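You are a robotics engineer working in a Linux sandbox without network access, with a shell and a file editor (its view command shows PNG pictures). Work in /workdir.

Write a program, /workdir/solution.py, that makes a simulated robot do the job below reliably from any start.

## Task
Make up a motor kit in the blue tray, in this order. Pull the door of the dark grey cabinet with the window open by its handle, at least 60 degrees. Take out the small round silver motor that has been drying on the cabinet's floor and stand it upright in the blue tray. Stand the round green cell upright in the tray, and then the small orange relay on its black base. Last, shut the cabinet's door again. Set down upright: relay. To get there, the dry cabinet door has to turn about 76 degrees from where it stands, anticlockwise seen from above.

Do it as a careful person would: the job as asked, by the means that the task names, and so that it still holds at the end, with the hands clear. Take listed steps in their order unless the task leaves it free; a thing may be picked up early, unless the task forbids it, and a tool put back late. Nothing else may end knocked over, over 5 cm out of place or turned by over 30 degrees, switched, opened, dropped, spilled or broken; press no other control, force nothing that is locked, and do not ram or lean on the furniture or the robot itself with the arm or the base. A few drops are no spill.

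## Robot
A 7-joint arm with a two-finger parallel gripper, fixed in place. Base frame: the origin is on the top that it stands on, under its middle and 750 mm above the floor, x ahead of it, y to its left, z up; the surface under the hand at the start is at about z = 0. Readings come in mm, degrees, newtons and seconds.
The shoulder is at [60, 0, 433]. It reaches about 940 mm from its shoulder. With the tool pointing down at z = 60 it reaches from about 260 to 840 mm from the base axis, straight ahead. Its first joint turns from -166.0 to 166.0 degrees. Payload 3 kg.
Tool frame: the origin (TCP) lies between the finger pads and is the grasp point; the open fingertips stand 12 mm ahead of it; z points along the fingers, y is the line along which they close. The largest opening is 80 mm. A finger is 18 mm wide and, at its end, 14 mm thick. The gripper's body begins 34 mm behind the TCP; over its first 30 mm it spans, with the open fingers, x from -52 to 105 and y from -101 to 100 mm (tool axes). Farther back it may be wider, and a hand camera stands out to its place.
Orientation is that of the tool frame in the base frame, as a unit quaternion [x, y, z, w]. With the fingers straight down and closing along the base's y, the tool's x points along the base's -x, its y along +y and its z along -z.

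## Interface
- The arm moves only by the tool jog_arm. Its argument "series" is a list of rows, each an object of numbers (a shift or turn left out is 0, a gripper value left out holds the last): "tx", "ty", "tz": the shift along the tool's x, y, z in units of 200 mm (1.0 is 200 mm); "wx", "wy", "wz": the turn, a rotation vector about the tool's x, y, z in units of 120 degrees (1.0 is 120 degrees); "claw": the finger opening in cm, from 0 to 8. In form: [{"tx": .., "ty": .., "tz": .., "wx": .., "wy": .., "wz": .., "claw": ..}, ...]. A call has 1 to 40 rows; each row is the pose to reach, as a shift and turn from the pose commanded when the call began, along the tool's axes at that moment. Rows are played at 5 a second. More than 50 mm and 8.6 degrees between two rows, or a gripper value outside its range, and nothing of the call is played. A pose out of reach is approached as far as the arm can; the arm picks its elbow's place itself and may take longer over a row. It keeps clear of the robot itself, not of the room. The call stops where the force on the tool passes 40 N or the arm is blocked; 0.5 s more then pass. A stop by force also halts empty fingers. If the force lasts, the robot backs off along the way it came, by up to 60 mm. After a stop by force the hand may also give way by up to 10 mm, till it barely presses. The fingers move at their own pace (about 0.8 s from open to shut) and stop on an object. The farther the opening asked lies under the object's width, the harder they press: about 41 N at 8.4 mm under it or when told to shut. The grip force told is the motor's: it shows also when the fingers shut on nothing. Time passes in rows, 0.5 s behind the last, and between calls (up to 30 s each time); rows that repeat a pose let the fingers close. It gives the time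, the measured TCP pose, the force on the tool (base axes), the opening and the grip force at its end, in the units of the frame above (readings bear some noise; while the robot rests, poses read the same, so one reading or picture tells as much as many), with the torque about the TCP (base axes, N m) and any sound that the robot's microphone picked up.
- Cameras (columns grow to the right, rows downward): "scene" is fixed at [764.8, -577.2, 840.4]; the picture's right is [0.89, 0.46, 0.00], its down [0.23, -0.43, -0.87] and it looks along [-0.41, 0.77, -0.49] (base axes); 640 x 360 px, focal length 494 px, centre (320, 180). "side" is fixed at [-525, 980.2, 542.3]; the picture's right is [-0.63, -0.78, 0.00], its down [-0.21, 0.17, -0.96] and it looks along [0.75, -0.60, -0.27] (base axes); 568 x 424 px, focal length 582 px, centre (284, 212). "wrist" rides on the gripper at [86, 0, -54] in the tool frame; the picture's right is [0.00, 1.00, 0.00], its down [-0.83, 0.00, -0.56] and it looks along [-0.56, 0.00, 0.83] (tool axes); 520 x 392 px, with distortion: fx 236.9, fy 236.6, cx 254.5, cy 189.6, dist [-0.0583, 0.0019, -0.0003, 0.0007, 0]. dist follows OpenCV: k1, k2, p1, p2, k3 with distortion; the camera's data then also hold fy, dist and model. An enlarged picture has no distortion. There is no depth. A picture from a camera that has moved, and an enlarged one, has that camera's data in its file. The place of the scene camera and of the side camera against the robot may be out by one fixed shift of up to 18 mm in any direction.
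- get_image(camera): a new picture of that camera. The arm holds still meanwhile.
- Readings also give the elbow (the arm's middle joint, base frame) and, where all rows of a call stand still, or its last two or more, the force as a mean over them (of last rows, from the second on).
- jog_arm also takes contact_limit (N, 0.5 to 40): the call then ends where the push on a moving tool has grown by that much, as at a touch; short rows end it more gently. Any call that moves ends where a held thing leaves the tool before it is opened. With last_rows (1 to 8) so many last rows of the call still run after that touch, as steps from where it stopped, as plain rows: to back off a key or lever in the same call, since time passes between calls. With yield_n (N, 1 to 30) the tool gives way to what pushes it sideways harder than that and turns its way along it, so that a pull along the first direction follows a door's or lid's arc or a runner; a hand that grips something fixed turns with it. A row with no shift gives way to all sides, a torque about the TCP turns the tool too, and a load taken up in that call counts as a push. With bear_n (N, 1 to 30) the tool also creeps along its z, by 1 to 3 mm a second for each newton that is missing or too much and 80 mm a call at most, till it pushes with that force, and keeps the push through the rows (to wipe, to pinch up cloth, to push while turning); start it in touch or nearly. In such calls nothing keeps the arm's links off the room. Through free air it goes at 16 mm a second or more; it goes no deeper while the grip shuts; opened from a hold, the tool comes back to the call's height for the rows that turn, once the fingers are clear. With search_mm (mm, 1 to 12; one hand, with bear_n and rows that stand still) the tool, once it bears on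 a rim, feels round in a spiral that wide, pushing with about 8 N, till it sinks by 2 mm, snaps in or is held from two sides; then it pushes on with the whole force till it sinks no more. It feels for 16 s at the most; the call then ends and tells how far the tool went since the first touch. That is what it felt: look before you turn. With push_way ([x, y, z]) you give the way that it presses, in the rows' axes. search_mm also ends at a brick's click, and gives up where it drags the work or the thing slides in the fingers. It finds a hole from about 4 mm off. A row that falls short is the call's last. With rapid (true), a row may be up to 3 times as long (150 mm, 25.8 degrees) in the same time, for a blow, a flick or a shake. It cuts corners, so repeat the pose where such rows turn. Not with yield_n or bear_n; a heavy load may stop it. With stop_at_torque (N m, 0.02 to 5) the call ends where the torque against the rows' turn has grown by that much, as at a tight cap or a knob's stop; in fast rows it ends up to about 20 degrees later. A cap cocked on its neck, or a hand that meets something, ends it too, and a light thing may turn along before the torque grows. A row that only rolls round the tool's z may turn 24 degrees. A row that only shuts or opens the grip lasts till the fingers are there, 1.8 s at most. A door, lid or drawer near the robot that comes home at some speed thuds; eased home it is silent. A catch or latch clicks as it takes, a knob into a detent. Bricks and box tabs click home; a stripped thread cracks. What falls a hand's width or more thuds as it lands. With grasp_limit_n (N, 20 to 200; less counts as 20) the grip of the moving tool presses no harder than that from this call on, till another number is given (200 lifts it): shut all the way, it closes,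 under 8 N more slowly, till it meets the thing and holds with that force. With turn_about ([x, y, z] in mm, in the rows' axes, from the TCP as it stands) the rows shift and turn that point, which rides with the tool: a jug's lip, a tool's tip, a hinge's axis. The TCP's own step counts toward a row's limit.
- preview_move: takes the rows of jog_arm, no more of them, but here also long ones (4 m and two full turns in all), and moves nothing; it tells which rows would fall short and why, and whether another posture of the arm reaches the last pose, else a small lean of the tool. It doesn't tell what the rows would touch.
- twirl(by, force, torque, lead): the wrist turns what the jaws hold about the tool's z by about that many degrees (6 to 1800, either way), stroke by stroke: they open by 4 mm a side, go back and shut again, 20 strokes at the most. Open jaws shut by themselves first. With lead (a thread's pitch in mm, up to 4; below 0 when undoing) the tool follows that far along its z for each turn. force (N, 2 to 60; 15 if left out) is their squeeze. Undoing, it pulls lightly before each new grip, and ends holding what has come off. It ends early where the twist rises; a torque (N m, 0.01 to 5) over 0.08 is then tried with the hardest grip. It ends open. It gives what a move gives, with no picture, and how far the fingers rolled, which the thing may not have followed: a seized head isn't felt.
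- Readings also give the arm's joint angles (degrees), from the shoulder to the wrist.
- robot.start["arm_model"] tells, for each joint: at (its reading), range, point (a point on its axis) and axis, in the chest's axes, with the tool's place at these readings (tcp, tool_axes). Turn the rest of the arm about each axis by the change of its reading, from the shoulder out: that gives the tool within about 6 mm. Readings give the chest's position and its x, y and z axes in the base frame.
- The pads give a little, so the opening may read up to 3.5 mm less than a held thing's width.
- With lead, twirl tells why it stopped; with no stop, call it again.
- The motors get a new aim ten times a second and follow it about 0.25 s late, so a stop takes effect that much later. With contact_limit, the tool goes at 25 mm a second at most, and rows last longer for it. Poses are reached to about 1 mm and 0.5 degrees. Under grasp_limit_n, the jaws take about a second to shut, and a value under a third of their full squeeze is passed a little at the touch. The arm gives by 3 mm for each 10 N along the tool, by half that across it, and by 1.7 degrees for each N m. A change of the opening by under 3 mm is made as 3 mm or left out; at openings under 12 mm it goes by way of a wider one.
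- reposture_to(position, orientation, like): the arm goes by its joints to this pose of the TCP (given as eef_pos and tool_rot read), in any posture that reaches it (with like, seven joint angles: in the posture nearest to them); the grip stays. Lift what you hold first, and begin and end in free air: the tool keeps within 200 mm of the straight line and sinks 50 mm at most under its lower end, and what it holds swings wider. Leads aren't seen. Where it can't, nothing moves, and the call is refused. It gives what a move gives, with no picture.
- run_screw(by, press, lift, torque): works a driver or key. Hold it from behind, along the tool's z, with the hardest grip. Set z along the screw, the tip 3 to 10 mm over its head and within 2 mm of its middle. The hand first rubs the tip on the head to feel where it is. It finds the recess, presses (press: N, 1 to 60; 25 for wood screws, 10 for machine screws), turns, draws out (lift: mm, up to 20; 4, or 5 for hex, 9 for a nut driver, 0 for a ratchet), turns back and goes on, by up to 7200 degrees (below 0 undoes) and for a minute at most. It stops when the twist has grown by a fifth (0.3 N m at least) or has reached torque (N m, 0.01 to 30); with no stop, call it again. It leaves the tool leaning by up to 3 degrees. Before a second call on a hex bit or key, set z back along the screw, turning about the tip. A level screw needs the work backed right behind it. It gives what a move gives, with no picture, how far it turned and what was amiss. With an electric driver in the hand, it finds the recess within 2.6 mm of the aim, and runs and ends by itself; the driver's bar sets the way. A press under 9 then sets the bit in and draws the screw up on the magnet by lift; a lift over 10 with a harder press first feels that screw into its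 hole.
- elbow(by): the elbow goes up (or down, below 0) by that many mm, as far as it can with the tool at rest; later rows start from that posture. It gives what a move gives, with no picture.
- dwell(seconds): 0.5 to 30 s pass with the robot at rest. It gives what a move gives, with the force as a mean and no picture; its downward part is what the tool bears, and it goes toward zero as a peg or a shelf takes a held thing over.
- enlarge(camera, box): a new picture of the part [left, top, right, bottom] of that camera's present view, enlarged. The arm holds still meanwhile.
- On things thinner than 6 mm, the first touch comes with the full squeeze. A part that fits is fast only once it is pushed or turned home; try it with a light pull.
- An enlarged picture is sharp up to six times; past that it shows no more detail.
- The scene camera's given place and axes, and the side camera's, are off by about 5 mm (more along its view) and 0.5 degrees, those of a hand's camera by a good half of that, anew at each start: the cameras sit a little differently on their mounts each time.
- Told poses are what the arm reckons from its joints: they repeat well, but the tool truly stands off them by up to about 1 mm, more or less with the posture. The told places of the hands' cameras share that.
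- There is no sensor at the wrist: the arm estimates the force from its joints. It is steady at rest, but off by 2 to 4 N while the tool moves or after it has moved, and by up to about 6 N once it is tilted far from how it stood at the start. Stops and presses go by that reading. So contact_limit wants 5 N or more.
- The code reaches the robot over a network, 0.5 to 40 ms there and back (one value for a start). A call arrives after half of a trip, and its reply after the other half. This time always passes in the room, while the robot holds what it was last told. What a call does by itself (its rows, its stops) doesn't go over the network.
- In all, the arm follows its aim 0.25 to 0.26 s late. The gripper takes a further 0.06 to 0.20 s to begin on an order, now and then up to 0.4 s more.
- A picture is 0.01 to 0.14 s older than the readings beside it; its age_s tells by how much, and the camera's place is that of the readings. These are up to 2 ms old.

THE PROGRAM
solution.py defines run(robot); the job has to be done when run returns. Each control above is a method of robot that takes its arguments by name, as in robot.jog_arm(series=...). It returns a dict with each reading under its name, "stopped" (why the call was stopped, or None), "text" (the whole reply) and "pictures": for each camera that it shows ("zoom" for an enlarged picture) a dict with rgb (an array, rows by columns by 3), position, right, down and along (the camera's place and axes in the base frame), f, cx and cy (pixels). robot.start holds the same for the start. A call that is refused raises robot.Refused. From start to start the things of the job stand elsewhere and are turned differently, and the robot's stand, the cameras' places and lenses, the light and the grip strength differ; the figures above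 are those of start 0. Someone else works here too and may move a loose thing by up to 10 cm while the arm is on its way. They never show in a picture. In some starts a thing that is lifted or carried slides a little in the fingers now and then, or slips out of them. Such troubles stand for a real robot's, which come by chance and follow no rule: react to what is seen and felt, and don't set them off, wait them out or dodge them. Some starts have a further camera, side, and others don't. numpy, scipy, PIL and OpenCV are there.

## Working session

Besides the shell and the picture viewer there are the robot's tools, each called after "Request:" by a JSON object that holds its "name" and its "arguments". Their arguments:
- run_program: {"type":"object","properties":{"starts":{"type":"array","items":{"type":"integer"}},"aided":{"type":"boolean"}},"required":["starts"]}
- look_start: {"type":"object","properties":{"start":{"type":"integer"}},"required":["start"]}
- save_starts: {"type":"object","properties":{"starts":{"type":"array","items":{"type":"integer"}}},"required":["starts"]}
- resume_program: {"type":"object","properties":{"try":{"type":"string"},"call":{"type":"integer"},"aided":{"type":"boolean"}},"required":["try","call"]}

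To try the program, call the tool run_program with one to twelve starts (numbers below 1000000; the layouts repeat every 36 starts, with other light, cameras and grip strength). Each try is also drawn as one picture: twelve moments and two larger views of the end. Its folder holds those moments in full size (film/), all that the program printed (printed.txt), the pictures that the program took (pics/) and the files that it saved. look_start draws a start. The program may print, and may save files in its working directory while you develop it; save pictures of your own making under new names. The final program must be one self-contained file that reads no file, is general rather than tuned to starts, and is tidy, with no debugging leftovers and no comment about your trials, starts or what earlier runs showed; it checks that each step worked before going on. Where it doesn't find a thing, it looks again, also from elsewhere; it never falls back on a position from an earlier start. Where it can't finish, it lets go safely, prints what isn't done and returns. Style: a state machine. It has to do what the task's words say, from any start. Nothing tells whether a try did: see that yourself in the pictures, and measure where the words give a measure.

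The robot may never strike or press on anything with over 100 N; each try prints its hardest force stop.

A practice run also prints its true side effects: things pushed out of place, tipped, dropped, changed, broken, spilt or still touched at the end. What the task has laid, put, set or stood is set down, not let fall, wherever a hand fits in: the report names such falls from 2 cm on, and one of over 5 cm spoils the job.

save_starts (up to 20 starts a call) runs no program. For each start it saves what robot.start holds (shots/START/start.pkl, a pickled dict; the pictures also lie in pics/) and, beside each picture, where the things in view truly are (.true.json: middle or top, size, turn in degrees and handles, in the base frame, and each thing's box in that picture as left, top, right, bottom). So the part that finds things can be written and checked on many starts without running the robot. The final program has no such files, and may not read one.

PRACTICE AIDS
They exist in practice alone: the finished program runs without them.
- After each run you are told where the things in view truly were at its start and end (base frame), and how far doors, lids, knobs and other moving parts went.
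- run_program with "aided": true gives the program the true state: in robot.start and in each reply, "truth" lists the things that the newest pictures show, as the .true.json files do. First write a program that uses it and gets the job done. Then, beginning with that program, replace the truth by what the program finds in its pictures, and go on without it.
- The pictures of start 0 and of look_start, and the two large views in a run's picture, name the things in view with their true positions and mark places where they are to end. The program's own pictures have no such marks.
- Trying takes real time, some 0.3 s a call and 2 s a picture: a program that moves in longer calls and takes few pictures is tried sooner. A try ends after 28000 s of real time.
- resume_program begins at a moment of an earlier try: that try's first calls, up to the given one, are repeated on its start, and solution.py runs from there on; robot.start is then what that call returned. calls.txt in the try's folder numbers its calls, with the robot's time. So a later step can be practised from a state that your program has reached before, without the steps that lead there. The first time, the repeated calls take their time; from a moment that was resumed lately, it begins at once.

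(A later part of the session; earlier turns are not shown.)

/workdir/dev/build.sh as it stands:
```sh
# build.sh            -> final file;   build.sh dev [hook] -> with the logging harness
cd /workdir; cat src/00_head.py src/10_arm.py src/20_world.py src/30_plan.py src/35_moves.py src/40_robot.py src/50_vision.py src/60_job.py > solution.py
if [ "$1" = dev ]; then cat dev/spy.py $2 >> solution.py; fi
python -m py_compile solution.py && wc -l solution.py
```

```bash
cd /workdir; head -270 src/60_job.py
```

```text
# --------------------------------------------------------------------------
# The job
# --------------------------------------------------------------------------

class State(Enum):
    CHOOSE = auto()
    FIND_CABINET = auto()
    SURVEY = auto()
    FIND_DOOR = auto()
    OPEN_DOOR = auto()
    LOCATE = auto()
    ROLL = auto()
    PICK = auto()
    CARRY = auto()
    SET_DOWN = auto()
    CHECK_KIT = auto()
    SHUT_DOOR = auto()
    RECOVER = auto()
    GIVE_UP = auto()
    END = auto()


# Scores of a fit that is worth a closer look, that bears out what was expected, and that holds by itself.
HINT, FOUND, CERTAIN = 0.23, 0.3, 0.45
# The cell needs more than the others, as a green circuit board comes close to it.
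PART_IS_CERTAIN = {MOTOR: CERTAIN, CELL: 0.52, RELAY: CERTAIN}
# Door angles to work at, and those that make way for a part that is under the door.
OPEN_ANGLES, NARROW_ANGLES = (76, 84, 68, 88, 64), (50, 35, 20)
SHUT_ANGLE = 2.0
CLOSE = (220, 270, 330)
# Bench places to look at, in the cabinet's frame, and from how far.
VANTAGES = (((-270, 150, 0), 450), ((-140, 240, 0), 300), ((-400, 240, 0), 300), ((-380, 10, 0), 300),
            ((-140, 40, 0), 300), ((-600, 100, 0), 350))
MOST_SETBACKS = 10


class Job:
    """Each state has a method of its name that does one step and returns the next state."""

    def __init__(self, robot):
        self.robot = robot
        self.arm = Arm(robot)
        self.room = Room()
        self.correction = None
        self.door_is_known = self.door_was_opened = False
        self.door_goal = None
        self.part = None
        self.hold = self.berths = self.placing = None
        self.tray_is_checked = False
        self.whereabouts = {}
        self.failed_grasps = []
        self.touched, self.set_in_tray, self.done, self.abandoned = set(), set(), set(), set()
        self.setbacks = Counter()

    def run(self):
        state = State.CHOOSE
        while state is not State.END:
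            try:
                state = getattr(self, state.name.lower())()
            except (Setback, self.robot.Refused) as setback:
                print(f"{state.name.lower().replace('_', ' ')}: {setback}")
                state = self.after_setback(state)
        self.report()

    def after_setback(self, state):
        self.setbacks[self.part] += 1
        if state is State.GIVE_UP:
            return State.END
        if self.setbacks[self.part] > MOST_SETBACKS + 2 * (self.part is not None):
            return State.GIVE_UP
        if state is State.RECOVER:
            return State.CHOOSE
        return State.RECOVER

    def report(self):
        undone = [f"the {part.name} does not stand in the tray" for part in KIT if part not in self.done]
        if not self.door_was_opened:
            undone.insert(0, "the door was not opened")
        elif not self.door_is_known or self.room.door_angle > SHUT_ANGLE:
            undone.append("the door is not shut")
        print("Not done: " + "; ".join(undone) + "." if undone else "The kit stands in the tray and the door is shut.")

    # ---- states ----

    def choose(self):
        """Goes on with the first thing that is still to do."""
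        room = self.room
        if self.hold:
            return State.CARRY
        self.abandoned |= {part for part in KIT if self.setbacks[part] > MOST_SETBACKS}
        self.part = None
        if not room.cabinet:
            return State.FIND_CABINET
        if not self.door_is_known:
            return State.FIND_DOOR
        if not room.tray:
            return State.SURVEY
        waiting = [part for part in KIT if part not in self.done | self.abandoned]
        if not waiting:
            return State.SHUT_DOOR if room.door_angle > SHUT_ANGLE else State.END
        if not self.door_goal or abs(room.door_angle - self.door_goal) > 3:
            return State.OPEN_DOOR
        self.part = waiting[0]
        return State.LOCATE

    def find_cabinet(self):
        """First roughly, from the fixed cameras and from high up, then closely by its front panel."""
        pictures = [Picture(data, FREE_ROWS if camera == "wrist" else None)
                    for camera, data in self.robot.start["pictures"].items()]
        bearing = heading(locate_cabinet(pictures).frame.to_base(CABINET.middle))
        for turn in (0, 45, -45, 90, -90, 135, -135):
            target = spin(np.clip(wrap(bearing + turn), -150, 150)) @ [620, 0, 100]
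            overview = self.view(target, heading(target) + np.array([0, 20, -20]), (35, 25, 45), (620, 680))
            pictures.append(overview)
            rough = locate_cabinet(pictures)
            if rough.frame and match([overview], CABINET, [rough.frame], 30, 6)[0].score > FOUND:
                break
        else:
            raise Setback("the cabinet is not in sight")
        self.room.cabinet = rough.frame
        try:
            yaws = rough.frame.yaw + np.array([0, 15, -15, 30, -30])
            front = self.view(rough.frame.to_base((0, 185, 80)), yaws, (55, 45, 35), (350, 400, 300))
        finally:
            self.room.cabinet = None
        seen = measure_cabinet(front, rough.frame)
        if seen.score < FOUND:
            raise Setback("the cabinet's panel is not where it seemed to be")
        self.room.cabinet = seen.frame
        return State.CHOOSE

    def find_door(self):
        """Measures the door's angle from above."""
        room, cabinet = self.room, self.room.cabinet
        picture = self.view(cabinet.to_base((-120, 180, 300)), cabinet.yaw + np.array([0, -30, 30, -60, 60]), (30, 20), (330, 380))
        angle, lead = measure_door(picture, room, np.arange(0, 93, 0.75))
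        room.door_angle = angle if angle > SHUT_ANGLE else 0.0
        if lead < 0.07:
            raise Setback("the door does not show clearly")
        self.door_is_known = True
        return State.CHOOSE

    def survey(self):
        """Finds the tray, and the parts that stand on the bench."""
        room = self.room
        for picture, target in self.vantages():
            tray = find_tray([picture], room, target, 500)
            if tray.score > CERTAIN and not room.tray:
                room.tray = tray.frame
            for part in {CELL, RELAY} - set(room.parts):
                seen = best(find_part([picture], room, part, target, 400, False))
                if seen.score > PART_IS_CERTAIN[part]:
                    self.note(part, seen.frame)
            if room.tray and CELL in room.parts and RELAY in room.parts:
                break
        if not room.tray:
            raise Setback("the tray is not in sight")
        return State.CHOOSE

    def open_door(self):
        waiting = [part for part in KIT if part in self.room.parts and part not in self.done]
        self.door_goal = self.door_goal or self.best_door_angle(waiting, OPEN_ANGLES)
        self.swing_door(self.door_goal)
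        self.door_was_opened = self.door_is_known = True
        return State.CHOOSE

    def locate(self):
        """Looks for the part where it was last, then all over the bench."""
        room, part = self.room, self.part
        room.parts.pop(part, None)
        checked = []
        for picture, target, radius in self.searches(part):
            for seen in find_part([picture], room, part, target, radius, part in self.touched)[:3]:
                middle = seen.frame.to_base(part.middle)
                if seen.score < (CERTAIN if any(np.linalg.norm(middle - other) < 25 for other in checked) else HINT):
                    continue
                checked.append(middle)
                if not self.confirm(part, seen, picture):
                    continue
                if part in self.set_in_tray and room.stands_in_tray(part):
                    self.done.add(part)
                    return State.CHOOSE
                return State.PICK
        self.touched.add(part)
        self.setbacks[part] += 2
        raise Setback(f"the {part.name} is not in sight")

    def pick(self):
        arm, room, part = self.arm, self.room, self.part
        _, self.berths, ranked = self.plan_transfer(room, part)
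        if not ranked:
            narrow = () if room.in_cabinet(room.middle_of(part)) else NARROW_ANGLES
            self.door_goal = self.best_door_angle([part], OPEN_ANGLES + narrow)
            return State.ROLL if abs(self.door_goal - room.door_angle) < 3 else State.OPEN_DOOR
        hold, play = ranked[0].choice
        arm.open(hold.width + play)
        option = arm.begin(self.by_carry(ranked), self.travel_setting())
        grasp, lifted, away = self.aimed(option.poses[3::3])
        self.failed_grasps.append(grasp)
        arm.move(grasp, contact_limit=12)
        arm.grip(hold.width)
        self.failed_grasps.pop()
        self.hold, self.tray_is_checked = hold, False
        del room.parts[part]
        arm.move(lifted, away, step=8)
        return State.CARRY

    def roll(self):
        """Rolls a part that lies too close to a wall to be taken, with a light press on its top."""
        arm, room, part = self.arm, self.room, self.part
        ranked = [] if room.parts[part].upright else arm.rank(*strokes(room, part))
        self.setbacks[part] += 1 if ranked else 3
        if not ranked:
            raise Setback(f"the {part.name} is out of reach")
        arm.open(0)
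        (touch, axes), *stroke = self.aimed(arm.begin(ranked, self.travel_setting()).poses[3::3])
        arm.move((touch + 6 * UP, axes), contact_limit=12)
        if not arm.feel_down(touch - 6 * UP):
            raise Setback(f"the fingers did not meet the {part.name}")
        press = arm.place - touch - 1.5 * UP
        arm.move(*((place + press, axes) for place in (touch, *(place for place, _ in stroke))), step=6)
        return State.CHOOSE

    def carry(self):
        """Takes the part to just over its place, and sees that the tray is still there."""
        arm, room, hold = self.arm, self.room, self.hold
        ranked = arm.rank(*carries(room, hold, arm.pose, self.berths), onward=True)
        if ranked:
            self.placing = ranked[0]
            arm.move(*self.placing.poses[:-7])
        else:
            self.placing = arm.begin(arm.rank(*placings(room, hold, self.berths)), self.travel_setting())
        if room.in_tray(self.placing.choice.origin) and not self.tray_is_checked:
            self.tray_is_checked = True
            if match([self.picture()], TRAY, [room.tray], 4, 1.5)[0].score < FOUND:
                self.look_at_tray()
                self.berths = tray_berths(room, hold.part)
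                return State.CARRY
        return State.SET_DOWN

    def set_down(self):
        arm, room, hold = self.arm, self.room, self.hold
        berth, (place, _), away = self.placing.choice, self.placing.poses[-4], self.placing.poses[-1]
        if arm.feel_down(place - 8 * UP) and arm.place[2] > place[2] + 21:
            arm.move((place + HOVER * UP, arm.axes))
            self.berths = [other for other in self.berths if np.linalg.norm(other[0].origin - berth.origin) > 35]
            raise Setback(f"something is in the {hold.part.name}'s way down")
        self.hold = None
        self.note(hold.part, berth)
        arm.open(hold.width + RELEASE_PLAY)
        arm.move(away)
        if self.door_goal in NARROW_ANGLES and berth.upright:
            self.door_goal = None
        if not room.in_tray(berth.origin):
            self.setbacks[hold.part] += 1
            return State.CHOOSE
        self.set_in_tray.add(hold.part)
        return State.CHECK_KIT

    def check_kit(self):
        """Sees that each part that was set in the tray stands there."""
        room, picture = self.room, self.look_at_tray()
        self.done.clear()
        for part in self.set_in_tray & set(room.parts):
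            seen = best(find_part([picture], room, part, room.middle_of(part), 10, True))
            if seen.score > FOUND:
                self.note(part, seen.frame)
                if room.stands_in_tray(part):
                    self.done.add(part)
        return State.CHOOSE
```

```bash
cd /workdir; tail -n +271 src/60_job.py; cat dev/spy.py dev/inject.py
```

```text
    def shut_door(self):
        self.swing_door(0.0)
        self.find_door()
        if self.room.door_angle:
            raise Setback("the door has not stayed shut")
        return State.CHECK_KIT

    def recover(self):
        """Frees the hand, unless it still has a good hold of a part, and backs away."""
        if not (self.hold and self.arm.held_width):
            self.let_go()
            self.back_off()
        elif self.hold.can_stand and self.setbacks[self.part] % 3 == 0:
            self.berths = bench_berths(self.room, self.part)
        return State.CHOOSE

    def give_up(self):
        self.let_go()
        self.back_off()
        return State.END

    # ---- the hand ----

    def let_go(self):
        """Opens the jaws; a part that is still in them is first lowered till it stands."""
        arm, hold, self.hold = self.arm, self.hold, None
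        arm.held_width = None
        if hold:
            floor = self.room.floor_under(arm.place)
            self.whereabouts[hold.part] = floor + 15 * UP
            if arm.opening > 3:
                arm.feel_down(floor + LOWEST_TCP * UP)
        if 3 < arm.opening < 31:
            arm.open(arm.opening + RELEASE_PLAY)

    def aimed(self, poses):
        """The poses, shifted to where the part shows from close by. From here on it counts as touched."""
        room, part = self.room, self.part
        seen = fit_part([self.picture()], room, part, room.parts[part])
        shift = seen.frame.to_base(part.middle) - room.middle_of(part)
        if seen.score < HINT or np.linalg.norm(shift) > 9:
            raise Setback(f"the {part.name} is no longer where it was")
        self.touched.add(part)
        self.set_in_tray.discard(part)
        return [(place + shift, axes) for place, axes in poses]

    def back_off(self):
        boxes = self.room.boxes(without=self.part) + BENCH_TOP
        ranked = self.arm.rank(*retreats(self.arm.pose, Setting(boxes, self.arm.opening)), onward=True)
        if ranked:
            self.arm.trace(ranked[0].poses, contact_limit=15)

    def travel_setting(self):
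        return Setting(self.room.boxes() + BENCH_CLUTTER, self.arm.opening, self.hold and self.hold.spheres(sag=16))

    # ---- looking ----

    def picture(self):
        data = self.robot.get_image(camera="wrist")["pictures"]["wrist"]
        if self.correction is None:
            self.correction = camera_correction(Picture(data), self.arm.opening)
        return Picture(data, FREE_ROWS, self.correction)

    def view(self, target, yaws, pitches, distances):
        setting = self.travel_setting()
        self.arm.begin(self.arm.rank(*views(self.room, target, yaws, pitches, distances, setting)), setting)
        return self.picture()

    def view_close(self, target, yaw=None, pitches=(25, 10, 40, 55), distances=CLOSE):
        """A look at a place from near by, best along `yaw`, which else is away from the robot."""
        if self.room.in_cabinet(target):
            return self.view(target, self.room.cabinet.yaw + np.array([0, -15, 15, -30]), (50, 60, 70), (220, 270))
        turns = (0, 30, -30, 60, -60, 90, -90, 120, -120, 150, -150) if yaw is None else (0, 180, 25, -25, 155, -155, 50, -50)
        return self.view(target, (heading(target) if yaw is None else yaw) + np.array(turns), pitches, distances)

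    def enlarged(self, picture, target):
        """The surroundings of a point in the present view, enlarged."""
        half = np.array([80, 60]) * picture.focal / np.linalg.norm(target - picture.eye)
        middle = np.clip(picture.pixels(target)[0], half, np.array(picture.rgb.shape[1::-1]) - half)
        reply = self.robot.enlarge(camera="wrist", box=[int(edge) for edge in (*(middle - half), *(middle + half))])
        return Picture(reply["pictures"]["zoom"], correction=self.correction)

    def vantages(self):
        """Pictures of the bench from one place after another, each with the point that it looks at."""
        cabinet = self.room.cabinet
        yaws = cabinet.yaw + np.array([90, -90, 70, -70, 45, -45, 0])
        for point, distance in VANTAGES:
            target = cabinet.to_base(point)
            with suppress(NoRoom):
                yield self.view(target, yaws, (5, 20, 35), (distance, distance - 40, distance + 60)), target

    def searches(self, part):
        """Pictures to look for a part in, each with the middle and the radius of the search."""
        shelf = self.room.cabinet.to_base((70, 190, CABINET_FLOOR + 20))
        target = self.whereabouts.get(part, shelf if part is MOTOR else None)
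        if target is not None:
            with suppress(NoRoom):
                picture = self.view_close(target, distances=(320, 280, 240) if part in self.touched else CLOSE)
                yield picture, target, 200
                if not self.room.in_cabinet(target):
                    yield self.view_close(target, heading(picture.axes[:, 0]), (40, 25, 10)), target, 170
        for picture, target in self.vantages():
            yield picture, target, 350
        if part is MOTOR:
            yield self.view_close(shelf), shelf, 250

    def confirm(self, part, seen, picture):
        """Notes where the part is, if it shows plainly or an enlarged look from another side bears it out."""
        middle = seen.frame.to_base(part.middle)
        if seen.score < PART_IS_CERTAIN[part] or not seen.frame.upright or np.linalg.norm(middle - picture.eye) > 340:
            yaw = heading(picture.axes[:, 0]) if seen.frame.upright else seen.frame.yaw
            try:
                picture = self.enlarged(self.view_close(middle, yaw, (40, 25, 10)), middle)
            except NoRoom:
                return False
            seen = best(find_part([picture], self.room, part, middle, 10, part in self.touched))
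        if seen.score < PART_IS_CERTAIN[part]:
            return False
        self.note(part, seen.frame)
        if part is CELL and not seen.frame.upright:
            self.note(part, self.tab_on_top(seen.frame, picture))
        return True

    def tab_on_top(self, frame, picture):
        """A lying cell's frame the right way round, for which its ends are looked at if need be."""
        found = cell_by_its_tab(picture, self.room, frame)
        for end in (frame, CELL.end_for_end(frame)):
            top = end.to_base(CELL.size[2] * UP)
            if not found:
                with suppress(NoRoom):
                    picture = self.view(top, end.yaw + np.array([180, 160, 200, 140, 220]), (45, 35, 55), CLOSE)
                    found = cell_by_its_tab(self.enlarged(picture, top), self.room, frame)
        return found or frame

    def note(self, part, frame):
        self.room.parts[part] = frame
        self.whereabouts[part] = self.room.middle_of(part)

    def look_at_tray(self):
        """Finds the tray anew, looking further afield if need be, and returns a picture of it."""
        room = self.room
        picture = self.view_close(room.tray.to_base(15 * UP), pitches=(15, 30, 45))
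        seen = find_tray([picture], room, room.tray.origin, 150)
        if seen.score < CERTAIN:
            picture, seen = next(((picture, seen) for picture, target in self.vantages()
                                  for seen in [find_tray([picture], room, target, 500)] if seen.score > CERTAIN), (picture, None))
        if seen is None:
            raise Setback("the tray is not in sight")
        room.move_tray(seen.frame)
        return picture

    # ---- planning ----

    def plan_transfer(self, room, part):
        """The cost, the berths and the ranked picks for the hold that suits both picking and placing. A part that
        can't go straight into the tray is first stood on the bench or, failing that, laid where it is easier to take."""
        holds = upright_holds(part) if room.parts[part].upright else lying_holds(room, part)
        standable = [hold for hold in holds if hold.can_stand]
        for detour, (usable, berths_for) in enumerate(((standable, tray_berths), (standable, bench_berths),
                                                       (holds, partial(lying_berths, rank=self.arm.rank)))):
            if usable and (detour < 2 or not room.parts[part].upright):
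                berths = berths_for(room, part)
                cost, ranked = self.best_picks(room, usable, berths)
                if ranked:
                    return cost + 40 * detour, berths, ranked
        return 200, None, []

    def best_picks(self, room, holds, berths):
        lowest, chosen = np.inf, []
        for hold in holds:
            if hold.cost + 4 > lowest:
                break
            ways = placings(room, hold, berths)
            if not shortlist(*ways):
                continue
            for options, settings in picks(room, hold, self.failed_grasps):
                ranked = self.arm.rank([option for option in options if option.cost + 4 < lowest], settings)
                if ranked and ranked[0].cost + 2 < lowest:
                    placing = self.arm.planner.rank(*ways, ranked[0].posture)
                    if not placing:
                        break
                    if ranked[0].cost + placing[0].cost < lowest:
                        lowest, chosen = ranked[0].cost + placing[0].cost, ranked
        return lowest, chosen

    def by_carry(self, ranked):
        """The best few of the ranked picks, reordered by how well the part can be carried on from them."""
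        def cost(pick):
            ways = carries(self.room, pick.choice[0], pick.poses[-1], self.berths)
            onward = self.arm.planner.rank(*ways, pick.last_posture, onward=True)
            return pick.cost + (onward[0].cost if onward else 45)

        return sorted(distinct(ranked, 6), key=cost)

    def best_door_angle(self, parts, angles):
        """The angle that leaves the arm the most room to transfer the parts."""
        costs = {self.door_goal: 190} if self.door_goal else {}
        for angle in (angle for angle in angles if angle not in costs):
            room = replace(self.room, door_angle=angle, parts=dict(self.room.parts))
            each = [0]
            for part in parts:
                each.append(self.plan_transfer(room, part)[0])
                del room.parts[part]
            swing = self.arm.rank(*swings(self.room, angle))
            costs[angle] = sum(each) + (swing[0].cost if swing else 1e3) + abs(angle - OPEN_ANGLES[0]) / 3
            if swing and max(each) < (150 if self.door_goal else 18):
                break
        return min(costs, key=costs.get)

    # ---- the door ----

    def swing_door(self, goal):
        """Takes the handle and leads the door round its hinge, giving way to what pushes across the arc.
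        A door to be shut is eased home till its catch has clicked and it bears on its frame."""
        arm, room = self.arm, self.room
        arm.open(HANDLE_OPENING)
        option = arm.begin(arm.rank(*swings(room, goal)), self.travel_setting())
        self.door_is_known = False
        arm.move(option.poses[2], contact_limit=12)
        free = arm.force
        arm.grip(HANDLE_WIDTH)
        end = goal or min(2.5, room.door_angle)
        stages = np.array_split(np.linspace(room.door_angle, end, 43)[1:], 7)
        if not goal:
            stages += [[angle, angle] for angle in np.arange(end - 0.3, -2.5, -0.3)]
        aim, give, clicked = option.poses[2], np.zeros(3), False
        for angles in stages:
            inward, force = room.door.axes[:, 0], arm.force - free
            clicked |= arm.clicked
            if not goal and room.door_angle < 1.5 and -force @ inward > (8 if clicked else 28):
                break
            give += 0.1 * (force - (force @ inward) * inward)
            poses = [handle_pose(room.cabinet.turned(angle).shifted(give), *option.choice) for angle in angles]
            if not arm.follow(poses, origin=aim):
                room.door_angle = wrap(heading(room.cabinet.to_local(arm.place - give)) - heading(HANDLE))
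                raise Setback(f"the door is held up ({arm.stopped})")
            aim, room.door_angle = poses[-1], angles[-1]
        room.door_angle = goal
        arm.open(HANDLE_OPENING)
        arm.move((option.poses[-1][0] + give, option.poses[-1][1]))


def run(robot):
    Job(robot).run()


# ---------------- dev harness (never part of the final file) ----------------
import pickle,time,sys as _sys,traceback
np.set_printoptions(suppress=True,linewidth=200,precision=1)
NAMES={'motor':'damp motor','cell':'cell with a tab','relay':'open relay'}
class Spy:
    def __init__(s,r): s.r=r; s.start=r.start; s.Refused=r.Refused; s.n=0; s.truth={}; s.data=[]; s.last=r.start; s.state=''; s.job=None; s.log=open('log.txt','w'); s.upd(r.start)
    def say(s,*a): print(*a,file=s.log,flush=True)
    def upd(s,r):
        for t in r.get('truth',[]):
            if 'top' not in t:
                o=s.truth.get(t['name'])
                if o and 'tilt' in t and (o['centre']!=t['centre'] or o['tilt']!=t['tilt']): s.say('   truth',t['name'],t['centre'],'yaw',t['yaw'],'tilt',t['tilt'],t.get('foot_top_z'))
                s.truth[t['name']]=t
    def __getattr__(s,k):
        def f(**a):
            s.n+=1
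            try: r=getattr(s.r,k)(**a)
            except s.Refused as e: s.say(s.n,k,'REFUSED',e); raise
            if k in('get_image','enlarge'):
                T={t['name']:t for t in r.get('truth',[]) if 'top' not in t}; s.upd(r); j=s.job; p=r['pictures']['zoom' if k=='enlarge' else a['camera']]
                s.data.append(dict(tag=('zoom ' if k=='enlarge' else '')+s.state,n=s.n,pic=p,seen=T,truth=dict(s.truth),last={k:s.last[k] for k in ('eef_pos','tool_rot','opening','joint angles')},corr=j.correction,
                    room=dict(cab=j.room.cabinet and (j.room.cabinet.origin,j.room.cabinet.yaw),door=j.room.door_angle,tray=j.room.tray and (j.room.tray.origin,j.room.tray.yaw),parts={q.name:(f.origin,f.yaw,f.rest) for q,f in j.room.parts.items()})))
                s.say(s.n,'PIC' if k=='get_image' else 'PICZ',len(s.data)-1)
            elif 'eef_pos' in r:
                s.last=r
                ex=[l for l in r['text'].split('\n') if l.startswith('heard')]
                s.say(s.n,k[:4],r['time'],np.array(r['eef_pos']),np.array(r['joint angles']).round(),'F',r['contact_force'],'w',r['opening'],r['grasp_force'],(r['stopped'] or '')[:70],ex or '', ('dq %.1f'%np.abs(np.array(a['like'])-r['joint angles']).max()) if 'like' in a else '')
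                s.upd(r)
            return r
        return f
def _desc(x):
    if isinstance(x,list): return '; '.join(map(_desc,x[:3]))
    if isinstance(x,Sighting): return '%.2f %s'%(x.score,x.frame and '%s %.1f%s'%(x.frame.origin,x.frame.yaw,'' if x.frame.upright else ' LYING%.0f'%np.degrees(np.arccos(x.frame.rest[2,2]))))
    if isinstance(x,Frame): return '%s %.0f'%(x.origin,x.yaw)
    return str(x)
def _watch(name):
    fn=globals()[name]
    def g(*a,**k):
        r=fn(*a,**k)
        if _sys._getframe(1).f_code.co_name not in ('<listcomp>','find_part','leaning_fits'): SPY.say('  ',name,*[p.name for p in a if isinstance(p,Part)],_desc(r))
        return r
    globals()[name]=g
for _n in 'cell_by_its_tab camera_correction locate_cabinet measure_cabinet measure_door find_tray fit_part find_part'.split(): _watch(_n)
def _state(name):
    fn=getattr(Job,name)
    def g(self):
        SPY.state=name+' '+(self.part.name if self.part else '')
        if name!='choose': SPY.say('STATE',SPY.state,self.hold and 'w%.0f %s lean %.0f'%(self.hold.width,self.hold.place,self.hold.lean) or '')
        try: return HOOKS.get(name,lambda j,f:f(j))(self,fn)
        except Setback as e: SPY.say('SETBACK',e); raise
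    setattr(Job,name,g)
HOOKS={}
for _s in State:
    if _s is not State.END: _state(_s.name.lower())
def run(robot):
    global SPY
    SPY=Spy(robot); SPY.job=j=Job(SPY); t=time.time()
    try: j.run()
    finally:
        SPY.say('real %.0f s'%(time.time()-t)); pickle.dump(SPY.data,open('data.pkl','wb'))


# ---- dev: drop a part on purpose to exercise the recovery; collect enlarged pictures ----
NATURAL=np.array([[313.5,318.1,470.9],[47.9,472.8,433.6],[79.5,403.0,415.4],[376.0,-307.2,427.0]])
INJ={}
def _plan(j):
    if not INJ:
        p=np.array(SPY.start['eef_pos']); r=np.random.default_rng(int(abs(p).sum()*10)+SEED)
        INJ.update(victim=None if np.linalg.norm(NATURAL-p,axis=1).min()<5 else KIT[r.choice(3,p=[.7,.3,0])],share=r.uniform(-.15,1.1))
        SPY.say('INJECT plan',INJ['victim'] and INJ['victim'].name,INJ['share'])
SEED=1
def _drop(j):
    INJ['victim']=None; a=j.arm; SPY.say('INJECT drop')
    SPY.jog_arm(series=[{'claw':7.5}]*2); a.held_width=None; SPY.jog_arm(series=[{'tz':-0.03}]*2); a._note(SPY.jog_arm(series=[{'claw':0.0}]*2))
    raise Setback('what the jaws held has slipped')
def _carry(j,fn):
    _plan(j)
    if j.hold.part is INJ['victim']:
        ranked=j.arm.rank(*carries(j.room,j.hold,j.arm.pose,j.berths),onward=True)
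        if ranked:
            P=ranked[0].poses[:-7]; k=int(np.clip(INJ['share'],0,1)*len(P))
            if k: j.arm.move(*P[:k])
            if j.arm.place[2]<95:
                up=(j.arm.place*[1,1,0]+95*UP,j.arm.axes)
                if j.arm.rank([Option([up])],[Setting(j.room.boxes(),80)],onward=True): j.arm.move(up)
        _drop(j)
    return fn(j)
HOOKS['carry']=_carry
```

```bash
cd /workdir; cat dev/fuzz.sh; sh dev/build.sh dev; rm -rf old/src_v6; cp -r src old/src_v6; (nohup sh -c 'sh dev/fuzz.sh move 0 35 > /tmp/fz_move.txt 2>&1; sh dev/fuzz.sh slip 0 35 > /tmp/fz_slip.txt 2>&1; sh dev/fuzz.sh plain 0 35 > /tmp/fz_plain.txt 2>&1' >/dev/null 2>&1 &) ; sleep 2; head -30 dev/fake.py
```

```text
# fuzz.sh mode from to
export OMP_NUM_THREADS=1; cd /workdir
python dev/fake.py $1 $(seq $2 2 $3) > /tmp/f_$1_a.txt 2>&1 & python dev/fake.py $1 $(seq $(($2+1)) 2 $3) > /tmp/f_$1_b.txt 2>&1; wait
cat /tmp/f_$1_a.txt /tmp/f_$1_b.txt | sort -n
1866 solution.py
# toy world for dry runs of planning + job logic. usage: fake.py mode starts...   mode: plain|slip|lie|move
import sys,time,io,contextlib,os,traceback; sys.path.insert(0,'/workdir/dev')
from util import *
exec(''.join(open(f'/workdir/src/{n}.py').read() for n in '00_head 10_arm 20_world 30_plan 35_moves 40_robot 50_vision 60_job'.split()))
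NAMES={MOTOR:'damp motor',CELL:'cell with a tab',RELAY:'open relay'}
class Fake:
    class Refused(Exception): pass
    def __init__(s,n,mode):
        st,T=load(n%36); s.K=Kinematics(st); s.q=np.array(st['joint angles']); s.w=80; s.start=st; s.mode=mode; s.rng=np.random.default_rng(n); s.n=0; s.hops=0
        o,R=hframe(T); t=T.get('blue board tray'); c=t['centre'] if t else T['blue board tray_top']['top']; t=t or T['blue board tray_top']
        s.W=Room(Frame(o,heading(R[:,0])),0,Frame(np.array(c)*[1,1,0],t['yaw']),{p:Frame(np.array([*T[k]['centre'][:2],T[k]['foot_top_z'][0]],float),T[k]['yaw']) for p,k in NAMES.items()})
        s.held=None; s.door=False; s.victim=KIT[s.rng.integers(3)] if mode!='plain' else None; s.count=s.rng.integers(3,45); s.notes=[]
    def pose(s): p,R,_=s.K.forward(s.q); return p[0],R[0]
    def rep(s,stopped=None):
        p,R=s.pose(); s.n+=1; F=np.zeros(3); txt=''
        if s.door and s.W.door_angle<0.2: F=s.W.door.axes[:,0]*30*s.W.door_angle; txt='heard: click'
        return dict(eef_pos=p.tolist(),tool_rot=Rotation.from_matrix(R).as_quat().tolist(),contact_force=F.tolist(),opening=s.w,stopped=stopped,text=txt,**{'joint angles':s.q.tolist()})
    def carry(s):
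        p,R=s.pose()
        if s.door: s.W.door_angle=wrap(heading(s.W.cabinet.to_local(p))-heading(HANDLE))
        if s.held:
            part,o,A=s.held; s.W.parts[part]=Frame(p+R@o,0,R@A)
    def settle(s,part,lie=False,scatter=0):
        f=s.W.parts[part]; A=f.axes
        for _ in range(200):
            m=f.to_base(part.middle)+scatter*s.rng.normal(size=3); spot=s.W.floor_under(m)
            if lie: g=part.resting(spot,s.rng.uniform(0,360),part.lying_rests[s.rng.integers(len(part.lying_rests))])
            elif A[2,2]>0.85: g=part.resting(spot,heading(A[:,0]))
            else: g=part.resting(spot,heading(A[:,2]),max(part.lying_rests,key=lambda r:r[2]@A[2]))
            if not scatter or (distance_to(s.W.boxes(without=part),g.to_base(part.corners)+[0,0,1]).min()>0.5 and s.W.cabinet.to_local(spot)[1]<355): break
```

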